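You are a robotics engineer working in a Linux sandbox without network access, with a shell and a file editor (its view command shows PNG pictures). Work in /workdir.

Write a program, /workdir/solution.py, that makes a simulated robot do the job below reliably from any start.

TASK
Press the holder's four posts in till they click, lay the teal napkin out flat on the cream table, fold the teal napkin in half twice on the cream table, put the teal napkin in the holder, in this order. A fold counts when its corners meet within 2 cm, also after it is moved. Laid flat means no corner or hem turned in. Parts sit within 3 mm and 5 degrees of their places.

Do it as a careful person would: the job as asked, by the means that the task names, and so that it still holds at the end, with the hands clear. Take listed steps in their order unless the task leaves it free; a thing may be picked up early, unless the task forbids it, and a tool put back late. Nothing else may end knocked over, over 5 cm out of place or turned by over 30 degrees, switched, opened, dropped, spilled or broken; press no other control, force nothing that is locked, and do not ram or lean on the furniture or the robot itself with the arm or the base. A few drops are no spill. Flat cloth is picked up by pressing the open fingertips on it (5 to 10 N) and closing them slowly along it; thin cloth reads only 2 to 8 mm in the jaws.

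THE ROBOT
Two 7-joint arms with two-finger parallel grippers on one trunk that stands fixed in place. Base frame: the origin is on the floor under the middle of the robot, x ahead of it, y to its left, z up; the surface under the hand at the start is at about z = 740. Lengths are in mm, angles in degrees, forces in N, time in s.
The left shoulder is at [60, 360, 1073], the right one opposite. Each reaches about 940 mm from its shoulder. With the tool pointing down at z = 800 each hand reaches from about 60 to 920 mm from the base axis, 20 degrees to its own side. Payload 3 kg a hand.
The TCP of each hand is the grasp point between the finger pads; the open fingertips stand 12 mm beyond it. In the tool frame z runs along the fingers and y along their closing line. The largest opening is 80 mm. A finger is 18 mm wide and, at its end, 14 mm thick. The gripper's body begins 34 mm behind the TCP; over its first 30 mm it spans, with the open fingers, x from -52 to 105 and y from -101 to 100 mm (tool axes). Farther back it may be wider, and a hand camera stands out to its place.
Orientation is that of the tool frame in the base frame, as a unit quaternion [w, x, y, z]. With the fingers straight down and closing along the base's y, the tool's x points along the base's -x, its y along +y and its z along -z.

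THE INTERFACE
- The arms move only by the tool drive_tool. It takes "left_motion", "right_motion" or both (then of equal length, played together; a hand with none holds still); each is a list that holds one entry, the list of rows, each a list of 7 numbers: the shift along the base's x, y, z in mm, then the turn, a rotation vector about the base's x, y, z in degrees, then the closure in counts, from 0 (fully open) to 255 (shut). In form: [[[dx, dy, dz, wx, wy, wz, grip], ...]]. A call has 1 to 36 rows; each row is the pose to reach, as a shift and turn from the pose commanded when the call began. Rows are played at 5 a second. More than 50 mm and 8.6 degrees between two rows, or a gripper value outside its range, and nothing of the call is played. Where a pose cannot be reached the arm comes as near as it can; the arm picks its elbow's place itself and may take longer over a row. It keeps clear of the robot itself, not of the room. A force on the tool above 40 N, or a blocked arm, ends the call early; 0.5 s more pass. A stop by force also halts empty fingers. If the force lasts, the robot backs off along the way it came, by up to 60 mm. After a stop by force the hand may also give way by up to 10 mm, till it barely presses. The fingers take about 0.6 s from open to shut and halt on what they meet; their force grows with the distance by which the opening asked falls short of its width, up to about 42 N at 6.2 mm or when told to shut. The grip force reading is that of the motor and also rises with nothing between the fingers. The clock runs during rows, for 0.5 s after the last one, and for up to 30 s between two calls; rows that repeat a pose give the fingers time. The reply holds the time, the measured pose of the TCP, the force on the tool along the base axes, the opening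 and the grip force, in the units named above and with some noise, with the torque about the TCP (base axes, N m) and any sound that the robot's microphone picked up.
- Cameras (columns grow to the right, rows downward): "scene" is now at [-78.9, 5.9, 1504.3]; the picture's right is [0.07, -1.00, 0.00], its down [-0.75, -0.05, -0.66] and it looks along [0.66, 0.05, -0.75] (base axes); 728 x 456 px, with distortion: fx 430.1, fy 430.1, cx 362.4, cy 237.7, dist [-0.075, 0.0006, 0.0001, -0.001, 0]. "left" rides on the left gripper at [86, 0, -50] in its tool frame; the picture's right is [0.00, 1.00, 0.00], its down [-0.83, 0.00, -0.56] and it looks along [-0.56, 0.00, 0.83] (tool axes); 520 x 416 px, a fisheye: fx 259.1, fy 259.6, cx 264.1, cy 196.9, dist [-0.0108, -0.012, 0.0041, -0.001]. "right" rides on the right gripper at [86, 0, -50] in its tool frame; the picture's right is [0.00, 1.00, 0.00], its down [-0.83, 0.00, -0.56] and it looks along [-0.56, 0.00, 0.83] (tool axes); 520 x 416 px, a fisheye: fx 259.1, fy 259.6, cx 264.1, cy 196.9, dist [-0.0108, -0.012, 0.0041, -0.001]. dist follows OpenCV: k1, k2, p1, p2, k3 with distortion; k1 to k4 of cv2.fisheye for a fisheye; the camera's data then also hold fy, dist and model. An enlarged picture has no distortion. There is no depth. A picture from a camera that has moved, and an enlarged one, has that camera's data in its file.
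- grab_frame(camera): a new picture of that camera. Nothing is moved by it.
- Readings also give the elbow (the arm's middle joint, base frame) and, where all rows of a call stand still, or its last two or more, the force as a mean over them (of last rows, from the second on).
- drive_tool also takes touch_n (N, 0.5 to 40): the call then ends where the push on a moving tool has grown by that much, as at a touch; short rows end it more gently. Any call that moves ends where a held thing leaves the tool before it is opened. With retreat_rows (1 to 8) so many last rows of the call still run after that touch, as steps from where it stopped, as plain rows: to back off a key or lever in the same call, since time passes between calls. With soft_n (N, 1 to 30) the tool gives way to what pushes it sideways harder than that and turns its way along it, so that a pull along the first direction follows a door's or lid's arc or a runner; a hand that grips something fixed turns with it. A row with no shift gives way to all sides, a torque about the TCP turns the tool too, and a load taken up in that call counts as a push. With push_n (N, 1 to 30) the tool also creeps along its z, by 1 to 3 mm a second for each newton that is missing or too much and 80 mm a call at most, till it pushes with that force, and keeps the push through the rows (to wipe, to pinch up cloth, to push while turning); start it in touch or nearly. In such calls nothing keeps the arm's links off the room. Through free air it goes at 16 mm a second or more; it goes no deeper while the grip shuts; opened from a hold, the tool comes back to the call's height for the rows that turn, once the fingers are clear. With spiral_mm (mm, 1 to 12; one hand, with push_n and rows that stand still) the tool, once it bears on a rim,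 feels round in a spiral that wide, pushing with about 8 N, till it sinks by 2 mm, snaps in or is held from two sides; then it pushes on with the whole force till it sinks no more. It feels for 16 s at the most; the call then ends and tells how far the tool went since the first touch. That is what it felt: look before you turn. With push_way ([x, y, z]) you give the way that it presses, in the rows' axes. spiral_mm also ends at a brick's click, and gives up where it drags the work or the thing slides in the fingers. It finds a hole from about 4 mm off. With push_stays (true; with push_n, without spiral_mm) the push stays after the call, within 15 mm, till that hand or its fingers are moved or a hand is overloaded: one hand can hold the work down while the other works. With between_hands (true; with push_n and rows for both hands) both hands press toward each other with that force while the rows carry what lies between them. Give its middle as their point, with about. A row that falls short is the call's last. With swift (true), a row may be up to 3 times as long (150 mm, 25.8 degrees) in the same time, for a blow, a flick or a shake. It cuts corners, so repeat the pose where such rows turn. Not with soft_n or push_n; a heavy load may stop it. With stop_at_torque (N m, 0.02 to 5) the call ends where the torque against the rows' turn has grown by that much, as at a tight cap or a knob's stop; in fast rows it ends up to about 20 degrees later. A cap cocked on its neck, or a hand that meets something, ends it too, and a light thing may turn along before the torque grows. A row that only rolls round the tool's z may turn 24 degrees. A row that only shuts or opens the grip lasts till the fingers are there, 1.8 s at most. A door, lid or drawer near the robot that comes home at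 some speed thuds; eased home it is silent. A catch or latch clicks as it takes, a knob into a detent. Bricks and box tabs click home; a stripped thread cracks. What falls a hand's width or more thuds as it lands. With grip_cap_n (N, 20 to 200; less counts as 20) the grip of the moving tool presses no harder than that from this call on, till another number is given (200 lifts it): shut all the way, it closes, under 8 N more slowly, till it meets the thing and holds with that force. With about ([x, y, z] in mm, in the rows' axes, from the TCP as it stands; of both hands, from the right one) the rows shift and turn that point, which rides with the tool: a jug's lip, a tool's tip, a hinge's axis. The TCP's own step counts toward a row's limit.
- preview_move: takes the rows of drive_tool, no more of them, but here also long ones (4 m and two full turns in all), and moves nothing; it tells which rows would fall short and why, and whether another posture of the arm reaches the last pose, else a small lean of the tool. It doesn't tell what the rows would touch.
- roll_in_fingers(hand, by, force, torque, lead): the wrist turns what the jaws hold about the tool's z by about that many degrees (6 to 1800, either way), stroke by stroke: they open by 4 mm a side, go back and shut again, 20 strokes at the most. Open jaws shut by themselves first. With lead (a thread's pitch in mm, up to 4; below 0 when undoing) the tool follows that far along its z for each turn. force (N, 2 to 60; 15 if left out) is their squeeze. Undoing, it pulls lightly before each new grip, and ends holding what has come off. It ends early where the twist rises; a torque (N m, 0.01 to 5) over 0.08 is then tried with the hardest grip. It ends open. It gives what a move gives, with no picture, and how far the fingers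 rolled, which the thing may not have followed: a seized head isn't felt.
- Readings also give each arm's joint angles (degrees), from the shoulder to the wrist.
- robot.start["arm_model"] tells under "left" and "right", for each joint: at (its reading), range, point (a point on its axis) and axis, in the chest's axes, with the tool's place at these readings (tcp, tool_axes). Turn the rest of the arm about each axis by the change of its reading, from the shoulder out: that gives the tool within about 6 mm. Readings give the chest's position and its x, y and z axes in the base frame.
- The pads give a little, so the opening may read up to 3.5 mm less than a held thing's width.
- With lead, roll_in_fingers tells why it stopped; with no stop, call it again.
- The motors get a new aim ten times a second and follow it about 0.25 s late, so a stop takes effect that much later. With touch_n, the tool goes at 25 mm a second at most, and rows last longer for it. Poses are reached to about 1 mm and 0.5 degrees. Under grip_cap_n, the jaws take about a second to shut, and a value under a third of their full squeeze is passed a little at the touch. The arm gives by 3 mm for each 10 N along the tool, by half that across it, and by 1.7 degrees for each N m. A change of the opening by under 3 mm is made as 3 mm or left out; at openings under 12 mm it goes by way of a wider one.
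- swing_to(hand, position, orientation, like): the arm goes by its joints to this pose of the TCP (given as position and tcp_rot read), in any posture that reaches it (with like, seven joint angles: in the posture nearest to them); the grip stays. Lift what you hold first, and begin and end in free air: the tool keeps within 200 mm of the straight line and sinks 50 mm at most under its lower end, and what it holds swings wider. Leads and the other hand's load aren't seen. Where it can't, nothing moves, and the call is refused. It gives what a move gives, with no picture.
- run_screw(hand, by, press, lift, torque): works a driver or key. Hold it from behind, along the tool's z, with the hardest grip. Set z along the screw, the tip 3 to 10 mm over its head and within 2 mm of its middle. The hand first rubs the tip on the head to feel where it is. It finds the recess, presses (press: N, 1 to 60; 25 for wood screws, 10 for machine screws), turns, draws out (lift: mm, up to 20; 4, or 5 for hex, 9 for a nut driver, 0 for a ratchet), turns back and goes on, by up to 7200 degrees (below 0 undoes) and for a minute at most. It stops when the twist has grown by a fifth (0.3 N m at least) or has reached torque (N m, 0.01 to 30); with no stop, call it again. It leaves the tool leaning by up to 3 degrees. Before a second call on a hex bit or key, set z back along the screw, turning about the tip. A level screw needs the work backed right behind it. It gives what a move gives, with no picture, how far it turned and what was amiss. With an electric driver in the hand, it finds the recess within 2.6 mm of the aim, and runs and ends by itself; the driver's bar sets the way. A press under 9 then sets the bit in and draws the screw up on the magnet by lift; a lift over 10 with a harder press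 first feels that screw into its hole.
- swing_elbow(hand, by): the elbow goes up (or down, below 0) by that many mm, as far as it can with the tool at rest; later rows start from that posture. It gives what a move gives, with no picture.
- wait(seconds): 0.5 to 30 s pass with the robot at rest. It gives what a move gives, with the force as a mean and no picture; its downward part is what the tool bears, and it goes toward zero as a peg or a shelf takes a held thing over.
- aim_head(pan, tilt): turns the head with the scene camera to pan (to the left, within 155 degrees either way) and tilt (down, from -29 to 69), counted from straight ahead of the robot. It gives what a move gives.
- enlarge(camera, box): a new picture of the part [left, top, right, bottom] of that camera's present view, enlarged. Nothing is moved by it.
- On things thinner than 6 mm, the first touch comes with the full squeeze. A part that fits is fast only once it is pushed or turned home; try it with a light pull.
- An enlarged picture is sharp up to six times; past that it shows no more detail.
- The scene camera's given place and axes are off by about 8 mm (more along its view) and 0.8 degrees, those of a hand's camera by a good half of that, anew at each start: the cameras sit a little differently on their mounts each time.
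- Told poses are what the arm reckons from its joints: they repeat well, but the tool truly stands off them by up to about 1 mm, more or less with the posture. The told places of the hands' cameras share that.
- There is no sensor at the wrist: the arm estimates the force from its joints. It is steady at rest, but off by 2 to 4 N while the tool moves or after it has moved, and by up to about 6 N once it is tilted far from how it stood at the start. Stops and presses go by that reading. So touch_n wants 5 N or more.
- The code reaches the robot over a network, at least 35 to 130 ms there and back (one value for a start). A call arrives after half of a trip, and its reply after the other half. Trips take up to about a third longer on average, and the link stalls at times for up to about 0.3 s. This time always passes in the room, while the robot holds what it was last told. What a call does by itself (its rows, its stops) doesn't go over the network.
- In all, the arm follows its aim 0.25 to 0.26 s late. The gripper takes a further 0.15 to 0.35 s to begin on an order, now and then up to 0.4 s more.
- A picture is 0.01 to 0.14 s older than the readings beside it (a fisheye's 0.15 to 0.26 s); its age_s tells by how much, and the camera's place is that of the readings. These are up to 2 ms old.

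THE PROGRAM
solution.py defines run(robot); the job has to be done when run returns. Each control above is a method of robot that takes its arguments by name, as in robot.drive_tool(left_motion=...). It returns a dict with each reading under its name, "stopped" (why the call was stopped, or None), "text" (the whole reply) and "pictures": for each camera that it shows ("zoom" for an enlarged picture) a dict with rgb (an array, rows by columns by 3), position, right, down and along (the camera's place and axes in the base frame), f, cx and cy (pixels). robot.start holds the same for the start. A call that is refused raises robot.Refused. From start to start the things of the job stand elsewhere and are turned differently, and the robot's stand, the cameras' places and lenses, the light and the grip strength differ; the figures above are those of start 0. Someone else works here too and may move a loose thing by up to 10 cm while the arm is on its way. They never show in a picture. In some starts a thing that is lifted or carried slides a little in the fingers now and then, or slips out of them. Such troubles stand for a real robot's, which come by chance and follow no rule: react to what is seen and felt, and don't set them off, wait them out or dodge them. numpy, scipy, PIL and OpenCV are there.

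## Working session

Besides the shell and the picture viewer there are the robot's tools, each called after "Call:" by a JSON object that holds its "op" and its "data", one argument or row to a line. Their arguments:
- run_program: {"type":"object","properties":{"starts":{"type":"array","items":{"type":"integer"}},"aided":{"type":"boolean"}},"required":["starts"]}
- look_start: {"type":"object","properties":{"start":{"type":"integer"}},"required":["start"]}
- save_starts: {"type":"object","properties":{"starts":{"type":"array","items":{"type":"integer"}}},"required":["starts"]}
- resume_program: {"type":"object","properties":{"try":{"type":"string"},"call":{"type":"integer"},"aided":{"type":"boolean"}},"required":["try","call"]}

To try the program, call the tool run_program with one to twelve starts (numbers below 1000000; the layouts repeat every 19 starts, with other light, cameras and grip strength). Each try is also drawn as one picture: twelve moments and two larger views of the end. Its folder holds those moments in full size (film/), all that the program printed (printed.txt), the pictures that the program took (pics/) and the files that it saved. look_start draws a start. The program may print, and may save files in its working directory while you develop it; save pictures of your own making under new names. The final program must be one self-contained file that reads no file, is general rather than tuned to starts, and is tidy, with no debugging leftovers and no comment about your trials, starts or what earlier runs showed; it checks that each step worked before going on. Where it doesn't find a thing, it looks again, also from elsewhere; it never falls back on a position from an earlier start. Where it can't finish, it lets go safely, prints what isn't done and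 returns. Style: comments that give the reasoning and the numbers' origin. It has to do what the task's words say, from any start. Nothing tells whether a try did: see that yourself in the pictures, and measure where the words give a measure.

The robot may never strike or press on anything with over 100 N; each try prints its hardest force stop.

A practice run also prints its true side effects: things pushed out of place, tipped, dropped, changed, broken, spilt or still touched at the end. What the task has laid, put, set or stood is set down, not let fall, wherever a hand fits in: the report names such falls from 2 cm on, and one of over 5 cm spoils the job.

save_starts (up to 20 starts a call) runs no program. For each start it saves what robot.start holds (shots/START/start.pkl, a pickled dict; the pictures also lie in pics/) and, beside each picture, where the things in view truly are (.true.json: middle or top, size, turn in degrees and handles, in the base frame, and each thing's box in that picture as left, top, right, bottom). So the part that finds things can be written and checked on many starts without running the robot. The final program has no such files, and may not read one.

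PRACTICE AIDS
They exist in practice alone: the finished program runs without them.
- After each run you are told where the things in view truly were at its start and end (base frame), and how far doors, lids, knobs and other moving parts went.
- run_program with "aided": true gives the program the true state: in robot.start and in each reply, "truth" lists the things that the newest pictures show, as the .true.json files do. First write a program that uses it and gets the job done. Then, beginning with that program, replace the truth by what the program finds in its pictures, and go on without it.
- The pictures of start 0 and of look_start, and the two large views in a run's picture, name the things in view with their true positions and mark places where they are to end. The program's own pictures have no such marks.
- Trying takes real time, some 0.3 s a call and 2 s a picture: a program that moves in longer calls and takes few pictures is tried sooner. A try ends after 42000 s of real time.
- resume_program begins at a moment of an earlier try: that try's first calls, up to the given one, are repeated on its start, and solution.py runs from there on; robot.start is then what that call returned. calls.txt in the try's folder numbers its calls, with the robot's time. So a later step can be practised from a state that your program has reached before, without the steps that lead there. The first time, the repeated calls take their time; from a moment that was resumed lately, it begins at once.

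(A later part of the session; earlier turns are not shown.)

```bash
cd /workdir && cat src/f_cloth.py
```

```text
# ---- Handling cloth ----

PINCH_JAWS = 44.0           # narrower jaws raise no ridge in a cloth this stiff
PINCH_PUSH = 7.0            # the task gives 5 to 10 N
HEM_INSET, HEM_FOOT = 4.0, 11.0     # a hem is held so far in from it, with so much beyond the outer finger
LAYER = 0.67                # the cloth's thickness
HOLDING = (0.9, 9.0)        # one layer reads about 1.8 in the jaws and four 4.5; empty ones up to 0.7
ARM_GAP = 185.0             # arms that come closer dodge each other, the left elbow toward the wall
TOUCH_Z = TABLE_Z + TIP     # the TCP with the fingertips on the table
OVER_POSTS = 835.0          # the TCP with the fingertips 10 mm over a post
# A brush, as (way out from a corner's tip, fingertips over the table): high enough to turn a
# standing flap of 16 mm over by its tip, and then down on that flap.
BRUSH = ((-40, 6), (-12, 9), (12, 9), (12, 1))


class Pinch:
    """Where open jaws come down on the cloth, and the angle across which they close; if `free`, others will do.

    The hand shifts by `sweep` as they close; at half the jaws' width one finger stands still and the other rakes.
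    If that one is on the bare table, `step` is the thickness of the cloth under the first.
    A pinch that has to be exact names the `corner` (place, way inward, way along) by which it is set.
    Of its `tilts`, those near `tilt` are the best.
    """

    def __init__(self, place, angle, jaws=PINCH_JAWS, sweep=(0.0, 0.0), free=False, step=0.0, corner=None,
                 tilts=(0, 6, -6, 12, -15, 22, -28), tilt=0):
        self.place, self.angle, self.jaws, self.free, self.tilt = np.array(place), angle, jaws, free, tilt
        self.sweep, self.step, self.corner, self.tilts = np.array(sweep), step, corner, tilts

    def roll(self, opening):
        """The lean that keeps both fingertips down at that opening."""
        return math.degrees(self.step / (max(opening, 12.0) + FINGER[1])) * unit(self.sweep)


def hem_pinch(corner, inward, along):
    """Rakes a single corner along its hem, so that no more than a short foot is left beyond the fingers."""
    return Pinch(corner + HEM_INSET * inward + (PINCH_JAWS / 2 + HEM_FOOT) * along, angle_of(inward),
                 sweep=PINCH_JAWS / 2 * along, corner=(corner, inward, along))


def edge_pinch(corner, inward, along):
    """Pushes the edge of four layers up against a finger that pins them; a pinch on top would take only one."""
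    jaws = 66.0     # a shorter span would not buckle
    return Pinch(corner + (jaws / 2 - 6) * inward + 17 * along, angle_of(along), jaws, jaws / 2 * inward,
                 step=4 * LAYER, corner=(corner, inward, along), tilts=range(-5, 21, 5))


def arm_gap(poses):
    """The least distance between the middles of two arms, from above the hands to the elbows."""
    def line(hand, pose):
        wrist, z = wrist_of(hand, pose), pose.rot[:, 2]
        joints = np.array([pose.p - 150 * z, pose.p - WRIST_BACK * z, wrist, elbow_of(hand, wrist)])
        return np.linspace(joints[:-1], joints[1:], 12).reshape(-1, 3)

    return spatial.distance.cdist(*itertools.starmap(line, poses.items())).min() if len(poses) == 2 else np.inf


class Hold:
    """The hands that hold the cloth, moving as one body. Its angle is square to the line between them;
    a single hand turns and leans with its arm."""

    def __init__(self, poses):
        places = [poses[hand].p[:2] for hand in HANDS if hand in poses]
        self.middle, self.gap = np.mean(places, 0), dist(places[0], places[-1])
        self.angle = wrap(angle_of(places[0] - places[-1]) - 90) if self.gap else bearing(*poses, self.middle)
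        self.yaws = {hand: pose.yaw - self.angle for hand, pose in poses.items()}
        # Hands that stand close keep their lean along that line, which holds their wrists apart.
        self.splays = {hand: pose.lean @ heading(self.angle + 90) if 0 < self.gap < 220 else 0.0 for hand, pose in poses.items()}

    def poses(self, middle, z, angle=0.0):
        """The hands' poses there, leaning along that angle as little as their reach allows; or None."""
        angle = angle if self.gap else bearing(*self.yaws, middle)
        ahead = heading(angle)
        places = {hand: middle + SIDE[hand] * self.gap / 2 * left_of(ahead) for hand in self.yaws}
        # Where a wrist runs out of turn, it twists the cloth a little.
        yaws = {hand: np.clip(np.clip(yaw + angle, *(bearing(hand, places[hand]) + 0.99 * np.array(ROLL_RANGE[hand]))),
                              yaw + angle - 20, yaw + angle + 20) for hand, yaw in self.yaws.items()}
        # The right hand may lean back some more, to keep its wrist off the left forearm.
        for lean, duck in itertools.product((0, 8, -8, 16, -16, 24, -24, 32, -32, 40, -40, 48, 56),
                                            (0, 8, 16, 24) if self.gap and angle < -20 else (0,)):
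            poses = {hand: Pose(at(places[hand], z), yaws[hand],
                                (lean - duck * (hand == "right")) * ahead + self.splays[hand] * left_of(ahead)) for hand in places}
            if all(reaches(hand, pose) for hand, pose in poses.items()) and arm_gap(poses) >= ARM_GAP:
                return poses
        return None

    def lift_way(self, middle, z, angle=0.0):
        """Up by 200 mm at the most, and on in an even turn to that place."""
        low = min(z, TOUCH_Z + 200)
        return [self.poses(self.middle + t * (middle - self.middle), low + t * (z - low),
                           self.angle + t * (angle - self.angle)) for t in np.linspace(0, 1, 5)]


def shifted(poses, shifts):
    """The hands' poses, each shifted level. Hands that stand close keep their gap, or the arms would dodge each other."""
    hold = Hold(poses)
    if 0 < hold.gap < 175:
        line = left_of(heading(hold.angle))
        mean = np.mean([shift @ line for shift in shifts.values()])
        shifts = {hand: shift + (mean - shift @ line) * line for hand, shift in shifts.items()}
    return {hand: pose.moved(at(shifts[hand], 0)) for hand, pose in poses.items()}


class Hands:
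    """Pinches, carries and lets go of the napkin."""

    def __init__(self, room):
        self.room, self.rig = room, room.rig
        self.pinches = {}
        self.raked = {}     # to which side of its heading each hand has raked: 1, -1, or 0 for a plain pinch

    # -- planning --

    @staticmethod
    def apart(poses):
        """Whether the hands' bodies keep 8 mm between them, and the arms as much as the robot wants."""
        if arm_gap(poses) < ARM_GAP:
            return False
        body = np.vstack([np.reshape(np.meshgrid(*map(np.linspace, low, high, (4, 9, 3))), (3, -1)).T
                          for low, high in HAND_BOXES])
        return all(np.linalg.norm(own - np.clip(own, low, high), axis=1).min() > 8
                   for own in ((one.p + body @ one.rot.T - other.p) @ other.rot
                               for one, other in itertools.permutations(poses.values(), 2))
                   for low, high in HAND_BOXES)

    def passable(self, way):
        """Whether shut hands may stand at each of a list of {hand: pose}."""
        return all(way) and all(all(self.room.clear(hand, pose, 0.0) for hand, pose in poses.items()) and self.apart(poses)
                                for poses in way)

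    def stances(self, hand, pinch):
        """(cost, pose) of the best ways in which a hand can make that pinch."""
        out = []
        for turn in np.arange(-360, 361, 22.5 if pinch.free else 180):
            yaw = wrap(pinch.angle, 180) + turn
            poses = (tilted(at(pinch.place, self.room.level_at(pinch.place) + dip(tilt)), yaw, tilt) for tilt in pinch.tilts)
            # With the wrist nearly straight the arm misjudges its push, by as much as 60 N.
            poses = (pose for pose in poses if self.room.clear(hand, pose, pinch.jaws)
                     and wrist_bend(hand, pose) > (24 if pinch.free else 18))
            out += [(0.3 * abs(wrap(turn, 90)) + abs(pose.tilt - pinch.tilt) ** 1.1 + 0.1 * abs(yaw - bearing(hand, pinch.place))
                     + 20 * (wrist_bend(hand, pose) < 24), pose)
                    for pose in itertools.islice(poses, 1 if pinch.free else None)]
        return sorted(out, key=lambda option: option[0])[:7 if pinch.free else None]

    def approach(self, poses):
        """The way to over those poses; the wrists do their turning while the hands are still far apart."""
        def between(hand, along, turned):
            start, end = self.rig.pose(hand), poses[hand].at_height(TRAVEL_Z + 30)
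            turn = start.blend(end, turned)
            return Pose(start.blend(end, along).p, turn.yaw, turn.lean)

        return [{hand: between(hand, *shares) for hand in poses} for shares in ((0.3, 0.5), (0.6, 1), (1, 1))]

    def plan(self, pinches, route):
        """The best poses for {hand: pinch} from which `route` finds the hold a clear way; or None."""
        options = itertools.product(*(self.stances(hand, pinch) for hand, pinch in pinches.items()))
        previews = 0
        for option in sorted(options, key=lambda option: sum(cost for cost, _ in option)):
            poses = {hand: pose for hand, (_, pose) in zip(pinches, option)}
            way = self.apart(poses) and route(Hold(poses))
            if way and self.passable(way):
                if self.rig.can_follow(self.approach(poses) + [poses] + way):
                    return poses
                previews += 1
                if previews == 3:
                    break
        return None

    # -- moving --

    def holds(self, hand):
        return HOLDING[0] < self.rig.width(hand) < HOLDING[1]

    def poses(self, hands=None):
        return {hand: self.rig.pose(hand) for hand in hands or self.pinches}

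    def shift(self, by, hands=None, **options):
        return self.rig.go({hand: pose.moved(by) for hand, pose in self.poses(hands).items()}, **options)

    def untwist(self):
        """Rows twist the left arm bit by bit, which would send its elbow to the wall once the hand is drawn in."""
        if "left" in self.pinches and self.rig.now["left_joint angles"][2] < -8:
            self.room.untwist(9.0)

    def hover(self, pinches, poses):
        """Takes the open hands to over their poses; False if they didn't get there."""
        self.pinches = dict(pinches)
        jaws = max(pinch.jaws for pinch in pinches.values())
        way = self.approach(poses)
        self.rig.follow({h: [stop[h] for stop in way] + [pose.at_height(TRAVEL_Z)] for h, pose in poses.items()},
                        speed=225, opening=jaws, rest=1)
        self.untwist()
        return all(dist(self.rig.pose(h).p, pose.at_height(TRAVEL_Z).p) < 8 for h, pose in poses.items())

    def descend(self, poses, jaws=None):
        """Comes down to those poses; from a post's height on by touch, since things may have been moved."""
        self.rig.go({h: pose.at_height(max(min(self.rig.pose(h).p[2], OVER_POSTS), pose.p[2] + 20)) for h, pose in poses.items()},
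                    speed=150, opening=jaws)
        self.rig.go(poses, speed=40, touch_n=12)

    def press(self, force, hands):
        """Lets the hands creep down till they push with that force."""
        for _ in range(5):
            self.rig.play({h: [(self.rig.pose(h), self.rig.opening[h])] * 5 for h in hands}, push_n=force, push_way=STRAIGHT_DOWN)
            if min(self.rig.force(hand)[2] for hand in hands) > 0.7 * force:
                break

    def work_jaws(self, opening, shifts, push=0.0):
        """Takes the jaws evenly to an opening while each hand of {hand: shift} shifts level, with that push if any.

        A fingertip that moves on the bare table may judder, which reads as a push and ends the call; then it goes on.
        """
        starts, done = {hand: self.rig.opening[hand] for hand in shifts}, dict.fromkeys(shifts, 0.0)

        def row(hand, pose, t):
            gaps = [starts[hand] + share * (opening - starts[hand]) for share in (done[hand], t)]
            roll = self.pinches[hand].roll(min(gaps)) - self.pinches[hand].roll(gaps[0])
            return Pose(pose.p + at((t - done[hand]) * shifts[hand], 0), pose.yaw, pose.lean + roll), gaps[1]

        for _ in range(5):
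            rows = max(2, round(10 * (1 - min(done.values()))))
            steps = {h: [row(h, pose, t) for t in [*np.linspace(done[h], 1, rows + 1)[1:], 1, 1]]
                     for h, pose in self.poses(shifts).items()}
            if not self.rig.play(steps, **(dict(push_n=push, push_way=STRAIGHT_DOWN) if push else {}))["stopped"]:
                break
            for hand in shifts:
                done[hand] = np.clip((self.rig.width(hand) - starts[hand]) / (opening - starts[hand]), 0, 1)
                self.rig.opening[hand] = self.rig.width(hand) if self.rig.width(hand) > 12 else opening
            if push:
                self.press(push, shifts)

    def pinch(self, poses, jaws=None):
        """From above, presses the fingers on the cloth, closes them and lifts a little; True if all hold."""
        pinches = {hand: self.pinches[hand] for hand in poses}
        self.raked.update({h: round(unit(pinches[h].sweep) @ heading(pose.yaw + 90)) for h, pose in poses.items()})
        self.descend({h: Pose(pose.p + 10 * UP, pose.yaw, pose.lean + pinches[h].roll(pinches[h].jaws))
                      for h, pose in poses.items()}, jaws)
        l0 = [self.rig.pose(h).lean for h in poses]  # DEV
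        self.press(PINCH_PUSH, poses)
        off = [np.r_[self.rig.pose(h).p[2] - poses[h].p[2], self.rig.pose(h).lean - l] for h, l in zip(poses, l0)]; f = [self.rig.force(h)[2] for h in poses]  # DEV
        self.work_jaws(0.0, {h: pinch.sweep for h, pinch in pinches.items()}, PINCH_PUSH)
        self.rig.go({h: Pose(self.rig.pose(h).p + 20 * UP, pose.yaw, pose.lean) for h, pose in poses.items()}, speed=60)
        log("  pinch", *poses.values(), "off", *off, "F", np.array(f), "w", [self.rig.width(h) for h in poses], "t", self.rig.now["time_s"])  # DEV
        return all(map(self.holds, poses))

    def carry(self, way, speed, rest=1):
        """Takes the hands through a list of {hand: pose}; True if they get to its end and still hold.

        A call also ends early where a part of the cloth slips or an elbow has to dodge, so it goes on from there.
        """
        way = list(filter(None, way))
        for _ in range(4 if way else 0):
            way = [self.poses()] + way
            reply = self.rig.follow({h: [poses[h] for poses in way[1:]] for h in self.pinches}, speed, rest=rest)
            now = self.poses()
            if all(dist(now[h].p, way[-1][h].p) < 8 for h in now) or not all(map(self.holds, now)):
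                if not all(map(self.holds, now)): log("  lost", now, [self.rig.width(h) for h in now])  # DEV
                return all(map(self.holds, now))
            log("  short", now, [l for l in reply["text"].splitlines() if "out of reach" in l])  # DEV
            leg = np.argmin([sum(dist(a[h].p, now[h].p) + dist(now[h].p, b[h].p) - dist(a[h].p, b[h].p) for h in now)
                             for a, b in zip(way, way[1:])])
            if "blocked" in str(reply["stopped"]) or max(np.linalg.norm(self.rig.force(hand)) for hand in now) > 25:
                self.rig.go({h: pose.blend(way[leg][h], 40 / max(dist(pose.p, way[leg][h].p), 40)) for h, pose in now.items()})
                self.room.mind_elbow("left")
                break
            way = way[leg + 1:]
        return False

    def draw_taut(self, most, ease):
        """Parts the hands slowly till the cloth pulls, and eases off, or till they are `most` apart."""
        hold = Hold(self.poses())

        def part(by, **options):
            way = at(left_of(heading(hold.angle)) * by / 2, 0)
            return self.rig.go({h: pose.moved(SIDE[h] * way) for h, pose in self.poses().items()}, **options)

        if len(self.pinches) == 2 and hold.gap < most and part(most - hold.gap, speed=14, touch_n=6)["stopped"]:
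            f = [self.rig.force(h)[1] for h in HANDS]  # DEV
            part(-ease, speed=40)
            log("  taut", round(hold.gap), round(Hold(self.poses()).gap), np.array(f), np.array([self.rig.force(h)[1] for h in HANDS]))  # DEV

    def set_down(self):
        """Where a carry has ended early, one hand keeps the cloth and takes it down to the middle of the lane."""
        high = [h for h, pose in self.poses().items() if self.holds(h) and pose.p[2] > self.room.level_at(pose.p) + TIP + 40]
        if high:
            hand = max(high, key=HANDS.index)
            log("  set down", self.poses())  # DEV
            if self.pinches.pop(OTHER[hand], None):
                self.rig.set_jaws([OTHER[hand]], PINCH_JAWS)
                self.room.park([OTHER[hand]])
            spot = np.array([self.room.table[0] - 20, self.room.lane])
            goal = self.room.pose_at(hand, at(within_reach(hand, spot, 730.0), OVER_POSTS))
            self.room.travel(hand, goal, TOUCH_Z + 250, speed=150)
            self.descend({hand: goal.at_height(self.room.level_at(goal.p) + TIP + 14)})

    def rise(self):
        self.shift(40 * UP, speed=70)
        self.rig.go({h: pose.at_height(max(pose.p[2], TRAVEL_Z + 55)) for h, pose in self.poses().items()})

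    def let_go(self, way=-1):
        """Opens the jaws and rises. After a rake the finger that stood still does so again; with `way` 1, the other."""
        self.set_down()
        jaws = min(FULL_OPEN, 14 + max(pinch.jaws for pinch in self.pinches.values()))
        self.work_jaws(jaws, {h: way * self.raked[h] * jaws / 2 * heading(pose.yaw + 90) for h, pose in self.poses().items()})
        self.rise()

    def iron_out(self):
        """From 30 mm up, lays a held hem down and draws its corners out under the outer fingers.

        The hands come down inward, so the feet beyond the fingers trail and cannot tuck under.
        """
        line = left_of(heading(Hold(self.poses()).angle))
        self.rig.go({h: Pose(at(pose.p[:2] - SIDE[h] * 12 * line, TOUCH_Z + 6), pose.yaw, pose.lean)
                     for h, pose in self.poses().items()}, speed=40)
        self.press(4.0, HANDS)
        probe(self, "down")  # DEV
        jaws = PINCH_JAWS + HEM_FOOT + 3
        self.work_jaws(jaws, {h: SIDE[h] * (12 + jaws / 2) * line for h in HANDS}, 4.0)
        self.rise()

    def heap_aside(self, outline, avoid):
        """Lifts the napkin by a pinch near its middle, but off the places to avoid, and heaps it on open table."""
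        spot = self.room.open_spot(130.0)

        def route(hold):
            return [hold.poses(place, TOUCH_Z + z) for place, z in
                    ((hold.middle, 150), (hold.middle, 350), (spot - [50, 0], 350), (spot, 150), (spot + [40, 0], 25))]

        places = [place for place in Chart(outline.middle, 120.0, 20.0).grid(0)[..., :2].reshape(-1, 2)
                  if outline.depth(place) > 20 and all(dist(place, other) > 45 for other in avoid)]
        for place, hand in itertools.product(sorted(places, key=lambda place: dist(place, outline.middle)), HANDS):
            pinches = {hand: Pinch(place, 0, 56.0, free=True)}
            poses = self.plan(pinches, route)
            if poses:
                if self.hover(pinches, poses) and self.pinch(poses):
                    self.carry(route(Hold(self.poses())), 120)
                return self.let_go()

    def stroke(self, place, out):
        """(hand, pose to look from, poses of a brush outward over a corner); or None.

        The camera stands over the cloth, since from outside a flap that stands up would look like the point.
        """
        strokes = []
        for hand, tilt, turn in itertools.product(HANDS, (0, 12, -15, 22, -28), range(-180, 181, 15)):
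            yaw = bearing(hand, place) + turn
            cost = abs(tilt) + 0.05 * abs(turn) - 10 * SIDE[hand] * out[1] - 60 * min(heading(yaw) @ out, 0.3)
            strokes.append((cost, hand, yaw, tilt))
        for _, hand, yaw, tilt in sorted(strokes):
            way = [tilted(at(place + step * out, TABLE_Z + dip(tilt) + gap), yaw, tilt) for step, gap in BRUSH]
            lookout = tilted(at(place - 70 * out + (50 - 2.8 * tilt) * heading(yaw), TRAVEL_Z), yaw, tilt)
            if (all(self.room.clear(hand, pose, 0.0) for pose in (way[0], way[-1], lookout))
                    and all(reaches(hand, pose.at_height(TRAVEL_Z + 55)) for pose in (way[0], lookout))):
                return hand, lookout, way
        return None

    def brush(self, hand, way):
        """Makes that stroke with shut fingers, and rests on the corner, since a crease gives slowly."""
        self.descend({hand: way[0]}, 0.0)
        self.rig.follow({hand: way[1:]}, speed=25, rest=8, touch_n=12)
        self.shift(25 * UP, [hand], speed=80)
```

```bash
cd /workdir && sed -n 1,250p src/g_napkin.py
```

```text
# ---- Steps 2 to 4: the napkin ----

STRETCHES = (420.0, 380.0, 340.0)   # corners are held about 320 apart along a hem, 450 across the middle
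EDGE_LOOP = 50.0        # how much of the folded napkin is in the jaws when they hold its edge
SLANT = -60.0           # the way in which the first fold is laid; both arms still reach round it
LIP = 8.0               # the first fold leaves so much of the lower half showing, for a finger to bear on
TEAL_AREA = (NAPKIN - LINE) ** 2
POINTED = 46.0          # 14 mm behind its tip an open corner is 30 to 39 wide, one that is turned in over 50
PASSABLE, ASKEW = 20.0, 50.0
NEAREST_X = 310.0       # the hands fold up no closer to the trunk
LOW_REACH = 810.0       # from the shoulder, with as much lean as keeps the hand's camera off the table
# By what the napkin is held: how far it then trails, how deep it hangs, and (way to go, height) at the end of laying it.
LANDING = ((55, 32), (22, 9), (0, 8))
LAYS = {"tip": (440.0, 415.0, LANDING), "tips": (345.0, 318.0, LANDING), "crease": (165.0, 165.0, LANDING),
        "hem": (370.0, 355.0, ((70, 50), (0, 30))), "flip": (370.0, 355.0, ((70, 50), (0, 18)))}
RIM_TILT, RIM_JAWS, RIM_IN = 10, 52.0, 4.0  # DEV


class Napkin:
    """Lays the napkin flat, folds it twice and puts it in the holder."""

    def __init__(self, room):
        self.room, self.rig, self.hands = room, room.rig, Hands(room)
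        self.near, self.far = room.table[0] + np.array([-0.5, 0.5]) * TABLE_SIZE[0]
        self.laid = None    # where the hands last let go, and the way they were going
        self.tried = []     # (hand, place) of the pinches made so far
        self.chance = np.random.default_rng(0)

    @property
    def spot(self):
        """Where the napkin is folded: at 655 mm both wrists are well bent, if the far wall leaves room."""
        x = min(655.0, self.room.table[0] + 35)
        return np.array([x, max(x - 575, self.room.table[1] + 32)])     # the holder needs the room on its right

    def clear_lane(self):
        """Slides the holder to the table's right edge; the work is done between it and the block."""
        room = self.room
        room.slide_holder(np.array([750.0, room.table[1] - TABLE_SIZE[1] / 2 + 142,
                                    90 * round(room.holder[2] / 90)]), 15.0, 8.0)
        room.refind_block()
        right = placed(rectangle(HOLDER_SIDE, HOLDER_SIDE), room.holder)[:, 1].max()
        left = placed(rectangle(*BLOCK_SIZE), room.block)[:, 1].min()
        room.lane = min(right + 280, max((right + left) / 2, left - 225))
        log("lane", round(self.room.lane), "near", round(self.near), "between", round(right), round(left)); dump_state(room)  # DEV

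    def see(self, tag="", level=TABLE_Z + 2):
        """The napkin's outline from the head, which turns if it has to search."""
        room = self.room
        room.park()
        for aim in HEAD_AIMS:
            view, cream = room.look_from(aim), room.cream["scene"]
            rough = Outline(view, cream, room.table, level)
            if rough.found:
                low, high = rough.points.min(0) - 60, rough.points.max(0) + 60
                view = self.rig.enlarge(view, [(x, y, level) for x in (low[0], high[0]) for y in (low[1], high[1])])
                outline = Outline(view, cream, room.table, level)
                if outline.found:
                    keep(room, tag, view); log("SEE", tag, "#%d" % (len(SAVED) - 1), outline.box.round(), round(outline.length), round(outline.width), "fill", round(outline.fill, 3), "cell", outline.cells[[15, 7, 3]].round(2).tolist(), "area", round(outline.area / 1000), "C", sum(t.true for t in outline.tips), told(self.rig), "t", round(self.rig.now["time_s"]))  # DEV
                    return outline
        raise Trouble("the napkin is not to be seen")

    def sight(self, outline, pinches, poses):
        """Hovers, and returns each hand's view and the shift that it calls for; None if that fails."""
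        if not self.hands.hover(pinches, poses):
            log("  hover failed", self.hands.poses())  # DEV
            return None
        views, shifts = {}, {}
        for hand, pinch in pinches.items():
            view, cream = self.room.look(hand), self.room.cream[hand]
            shift, agreement = outline.shift_to(view, cream, pinch.place)
            keep(self.room, "hover", view, hand); log("  shift", hand, shift, round(agreement, 2))  # DEV
            if agreement < 0.3:     # it has been moved; flat cloth in its place scores 0.8 and more, a heap 0.5
                return None
            found = pinch.corner and find_corner(view, cream, pinch.corner[0] + shift, *pinch.corner[1:], 26.0)
            if pinch.corner: log("  end", hand, found and found[0] - pinch.corner[0], found and near_truth(self.rig, found[0], *pinch.corner[1:]))  # DEV
            views[hand], shifts[hand] = view, found[0] - pinch.corner[0] if found else shift
        return views, shifts

    def lay_way(self, hold, end, ahead, grip):
        """The way that lays the hanging cloth down behind the hands, which stop at `end`.

        Where there is room, the hem first touches on a slope of 1 in 3, so it trails and cannot tuck
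        under; from then on the hands go ahead faster than they sink, which draws the cloth straight.
        """
        (length, hang, last), angle = LAYS[grip], wrap(angle_of(ahead), 180)
        for lead in (140, 110, 80, 55, 30, 10, -15, -30)[0 if hold.gap else 3:]:
            start = end - (length + lead) * ahead
            if start[0] > NEAREST_X and self.hands.passable([hold.poses(start, TOUCH_Z + hang + 35, angle)]):
                break
        marks = ((length + lead, hang + 35), (length + lead, hang + 5), (length - 25, hang - 55)) + last
        return [hold.poses(end - back * ahead, TOUCH_Z + z, angle) for back, z in marks]

    # -- laying it flat --

    def open_corner(self, place, out):
        """Looks at the corner near that place and brushes it if it is blunt; returns where it is, and if it is pointed."""
        room = self.room
        for brushed in (False, True):
            stroke = self.hands.stroke(place, out)
            if stroke is None:
                log("  no stroke", place)  # DEV
                break
            hand, lookout, way = stroke
            room.park([OTHER[hand]])
            room.travel(hand, lookout, rest=1)
            view = room.look(hand)
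            found = find_tip(view, room.cream[hand], place, out)
            keep(room, "corner", view, hand); log("  corner", hand, place.astype(int), found and (found[0].astype(int), found[1]), corner_truth(self.rig, view, place))  # DEV
            if found is None:
                break
            way, place = [pose.moved(at(found[0] - place, 0)) for pose in way], found[0]
            if found[1] < POINTED:
                return place, True
            if brushed or not all(room.clear(hand, pose, 0.0) for pose in way):
                break
            room.travel(hand, way[0].at_height(TRAVEL_Z))
            self.hands.brush(hand, way)
        return place, False

    def trailed(self, place):
        """How far behind the hands a place lay when they last let go."""
        return 0.0 if self.laid is None else (self.laid[0] - place) @ self.laid[1]

    def lay_flat(self):
        """Takes the napkin up and lays it down till it lies flat, and returns its outline."""
        creased, grip = 0, None
        for _ in range(45):
            outline = self.see("s0")
            if outline.area > 0.72 * TEAL_AREA and outline.fill > 0.83:
                # Corners that were held by their tips may have turned under; a brush would set that crease.
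                every = grip in ("hem", "flip") or outline.cells[15] > 0.78 and outline.area > 0.96 * TEAL_AREA
                corners = [self.open_corner(tip.place, out) for tip, out in sorted(outline.corners(), key=lambda c: c[1][1])
                           if tip.opening < 135 and (every or self.trailed(tip.place) > 190)]
                blunt = [place for place, pointed in corners if not pointed]
                outline = self.see("s0b")
                # A hem turned in leaves its cells under 0.7; ridges left by the fingers take them to 0.72 at worst.
                if (len(corners) == 4 and not blunt and outline.cells[15] > 0.7 and outline.fill > 0.935
                        and outline.area > 0.955 * TEAL_AREA):
                    log('FLAT')  # DEV
                    return outline
                for tip in outline.tips:
                    tip.blunt = any(dist(tip.place, place) < 45 for place in blunt)
                # What stays turned in after hanging free is creased under; face down, it can be brushed open.
                tucked = outline.area > 0.85 * TEAL_AREA and any(self.trailed(place) > 190 for place in blunt)
                creased += 3 * tucked + (grip == "hem")
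                log(" blunt", [b.astype(int) for b in blunt], "creased", creased)  # DEV
            for _, grip, pinches, way in self.moves(outline):
                flip = creased >= {"hem": 3, "tips": 9, "tip": np.inf}[grip]
                grip = "flip" if flip and grip == "hem" else grip
                if self.spread(outline, grip, pinches, -way if flip else way):
                    if flip: log(" flipped")  # DEV
                    creased *= not flip
                    break
            else:
                raise Trouble("no part of the napkin can be reached")
        raise Trouble("the napkin would not lie flat")

    def tip_worth(self, tip):
        """How likely a tip is one of the napkin's corners; they hang lowest, so they trail when it is laid down."""
        if tip.blunt:
            return 0.0
        return ((3.0 if tip.true else np.interp(tip.opening, (60, 100, 140), (1.6, 1.0, 0.2)))
                + np.interp(self.trailed(tip.place), (70, 220), (0, 2)))

    def pair_worth(self, outline, a, b):
        """How likely two tips are the ends of one hem; from those the napkin hangs flat."""
        span, line = dist(a.place, b.place), unit(b.place - a.place)
        worth = self.tip_worth(a) + self.tip_worth(b) + np.interp(span, (150, 340, 390, 430), (0, 1.5, 1.5, -3))
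        # Between opposite corners the outline is much longer than a hem.
        worth += np.interp(abs(wrap(a.along - b.along, outline.girth)), (400, 480), (0, -5))
        # A true corner's hems run off at 135 degrees to its way out.
        return worth + sum(np.interp(tip.out @ way, (-0.96, -0.86, -0.5, -0.2), (-2, 1.5, 1.5, 0))
                           for tip, way in ((a, line), (b, -line)) if tip.true)

    def tip_pinch(self, tip):
        """A corner buckles best along a hem. A blunt tip may be a corner that is turned in; the pinch keeps behind that."""
        depth = 48 if tip.blunt else 38 if tip.true else np.interp(tip.opening, (100, 115), (38, 48))
        return Pinch(tip.place - depth * tip.out, angle_of(tip.out) + 45, free=True)

    def moves(self, outline):
        """(worth, grip, pinches, way along x) of the ways to take the napkin up and lay it down more open.

        An edge is drawn the way it faces, so the cloth doesn't turn over in the fingers.
        """
        moves = [(self.tip_worth(tip) - dist(tip.place, SHOULDER[hand][:2]) / 300, "tip", {hand: self.tip_pinch(tip)}, -1)
                 for tip in outline.tips for hand in HANDS]
        for left, right in itertools.permutations(outline.tips, 2):
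            span, angle = dist(left.place, right.place), wrap(angle_of(left.place - right.place) - 90)
            pinches = {"left": self.tip_pinch(left), "right": self.tip_pinch(right)}
            # The arms need more room when one hand is behind the other, and most with the right one ahead.
            if (not -60 < angle < 100 or dist(*(pinch.place for pinch in pinches.values()))
                    < np.interp(angle, (-60, -30, 35, 60), (260, 165, 165, 210))):
                continue
            worth = self.pair_worth(outline, left, right) - abs(angle) / 50
            way = 1 if ((left.place + right.place) / 2 - outline.middle) @ heading(angle) > 0 else -1
            whole = outline.wholeness(left.place, right.place) if 315 < span < 390 else 0.0
            moves.append((worth + 4 * whole, "tips", pinches, way))
            if whole > 0.5 and all(tip.opening < 122 and not tip.blunt for tip in (left, right)):
                rakes = {hand: hem_pinch(tip.place, -way * heading(angle), -SIDE[hand] * heading(angle + 90))
                         for hand, tip in zip(HANDS, (left, right))}
                moves.append((worth + 3 + 8 * whole, "hem", rakes, way))

        def rank(move):     # a pinch that has left the cloth where it was is not worth making again and again
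            repeats = sum(hand in move[2] and dist(place, move[2][hand].place) < 12 for hand, place in self.tried[-12:])
            return repeats - move[0] - 0.6 * self.chance.random()

        return sorted(moves, key=rank)

    def spread(self, outline, grip, pinches, way):
        """Takes the napkin up by those pinches, draws it taut and lays it down; False if no way is found."""
        hands, lane, high = self.hands, self.room.lane, TOUCH_Z + LAYS[grip][1] + 35
        # A single tip is drawn aslant, so that it and the corner that trails each come to lie on one hand's side.
        ahead, middle = heading(130) if grip == "tip" else way * heading(0), np.array([600.0, lane])

        def end(hold):      # either way, the near hem then lies where the left hand can lift it high
            if way < 0:
                return np.array([max(self.near + 22, 425) + 25 * (grip != "hem"), lane + 160 * (grip == "tip")])
            reach = SHOULDER["right"][0] + math.sqrt(LOW_REACH ** 2 - (lane - hold.gap / 2 - SHOULDER["right"][1]) ** 2)
            return np.array([min(reach, max(815, self.near + 400), self.far - 125), lane])

        def lift(hold):
            return hold.lift_way(middle, high)

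        def lay(hold, gap=0.0):
            hold.gap = hold.gap and max(hold.gap, gap)
            return [hold.poses(middle, high)] + self.lay_way(hold, end(hold), ahead, grip)

        poses = hands.plan(pinches, lambda hold: lift(hold) + lay(hold, STRETCHES[-1] if grip == "tips" else 295))
        if poses is None:
            return False
        log(" move", grip, way, {h: p.place.astype(int) for h, p in pinches.items()})  # DEV
        self.tried += [(hand, pinch.place) for hand, pinch in pinches.items()]
        sights = self.sight(outline, pinches, poses)
        if sights is None:
            return True
        poses = shifted(poses, sights[1])
        hands.pinch(poses)
        for hand, pose in poses.items():
            deeper = pose.moved(at(12 * unit(outline.middle - pose.p[:2]), 0))
            if not hands.holds(hand) and pinches[hand].free and self.room.clear(hand, deeper, 56.0):
                hands.pinch({hand: deeper}, 56.0)
        if all(map(hands.holds, poses)) and hands.carry(lift(Hold(hands.poses())), 200):
            hands.untwist()
            if grip == "tips":
                hands.draw_taut(next((gap for gap in STRETCHES if hands.passable(lay(Hold(hands.poses()), gap))), 320), 8.0)
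            else:
                hands.draw_taut(Hold(hands.poses()).gap + 40, 3.0)
            log("  hang", round(Hold(hands.poses()).gap), [self.rig.width(h) for h in poses])  # DEV
            self.laid, down = (end(Hold(hands.poses())), ahead), lay(Hold(hands.poses()))
            if hands.carry(down[1:2], 150, rest=4) and hands.carry(down[2:], 150) and grip == "hem":
```

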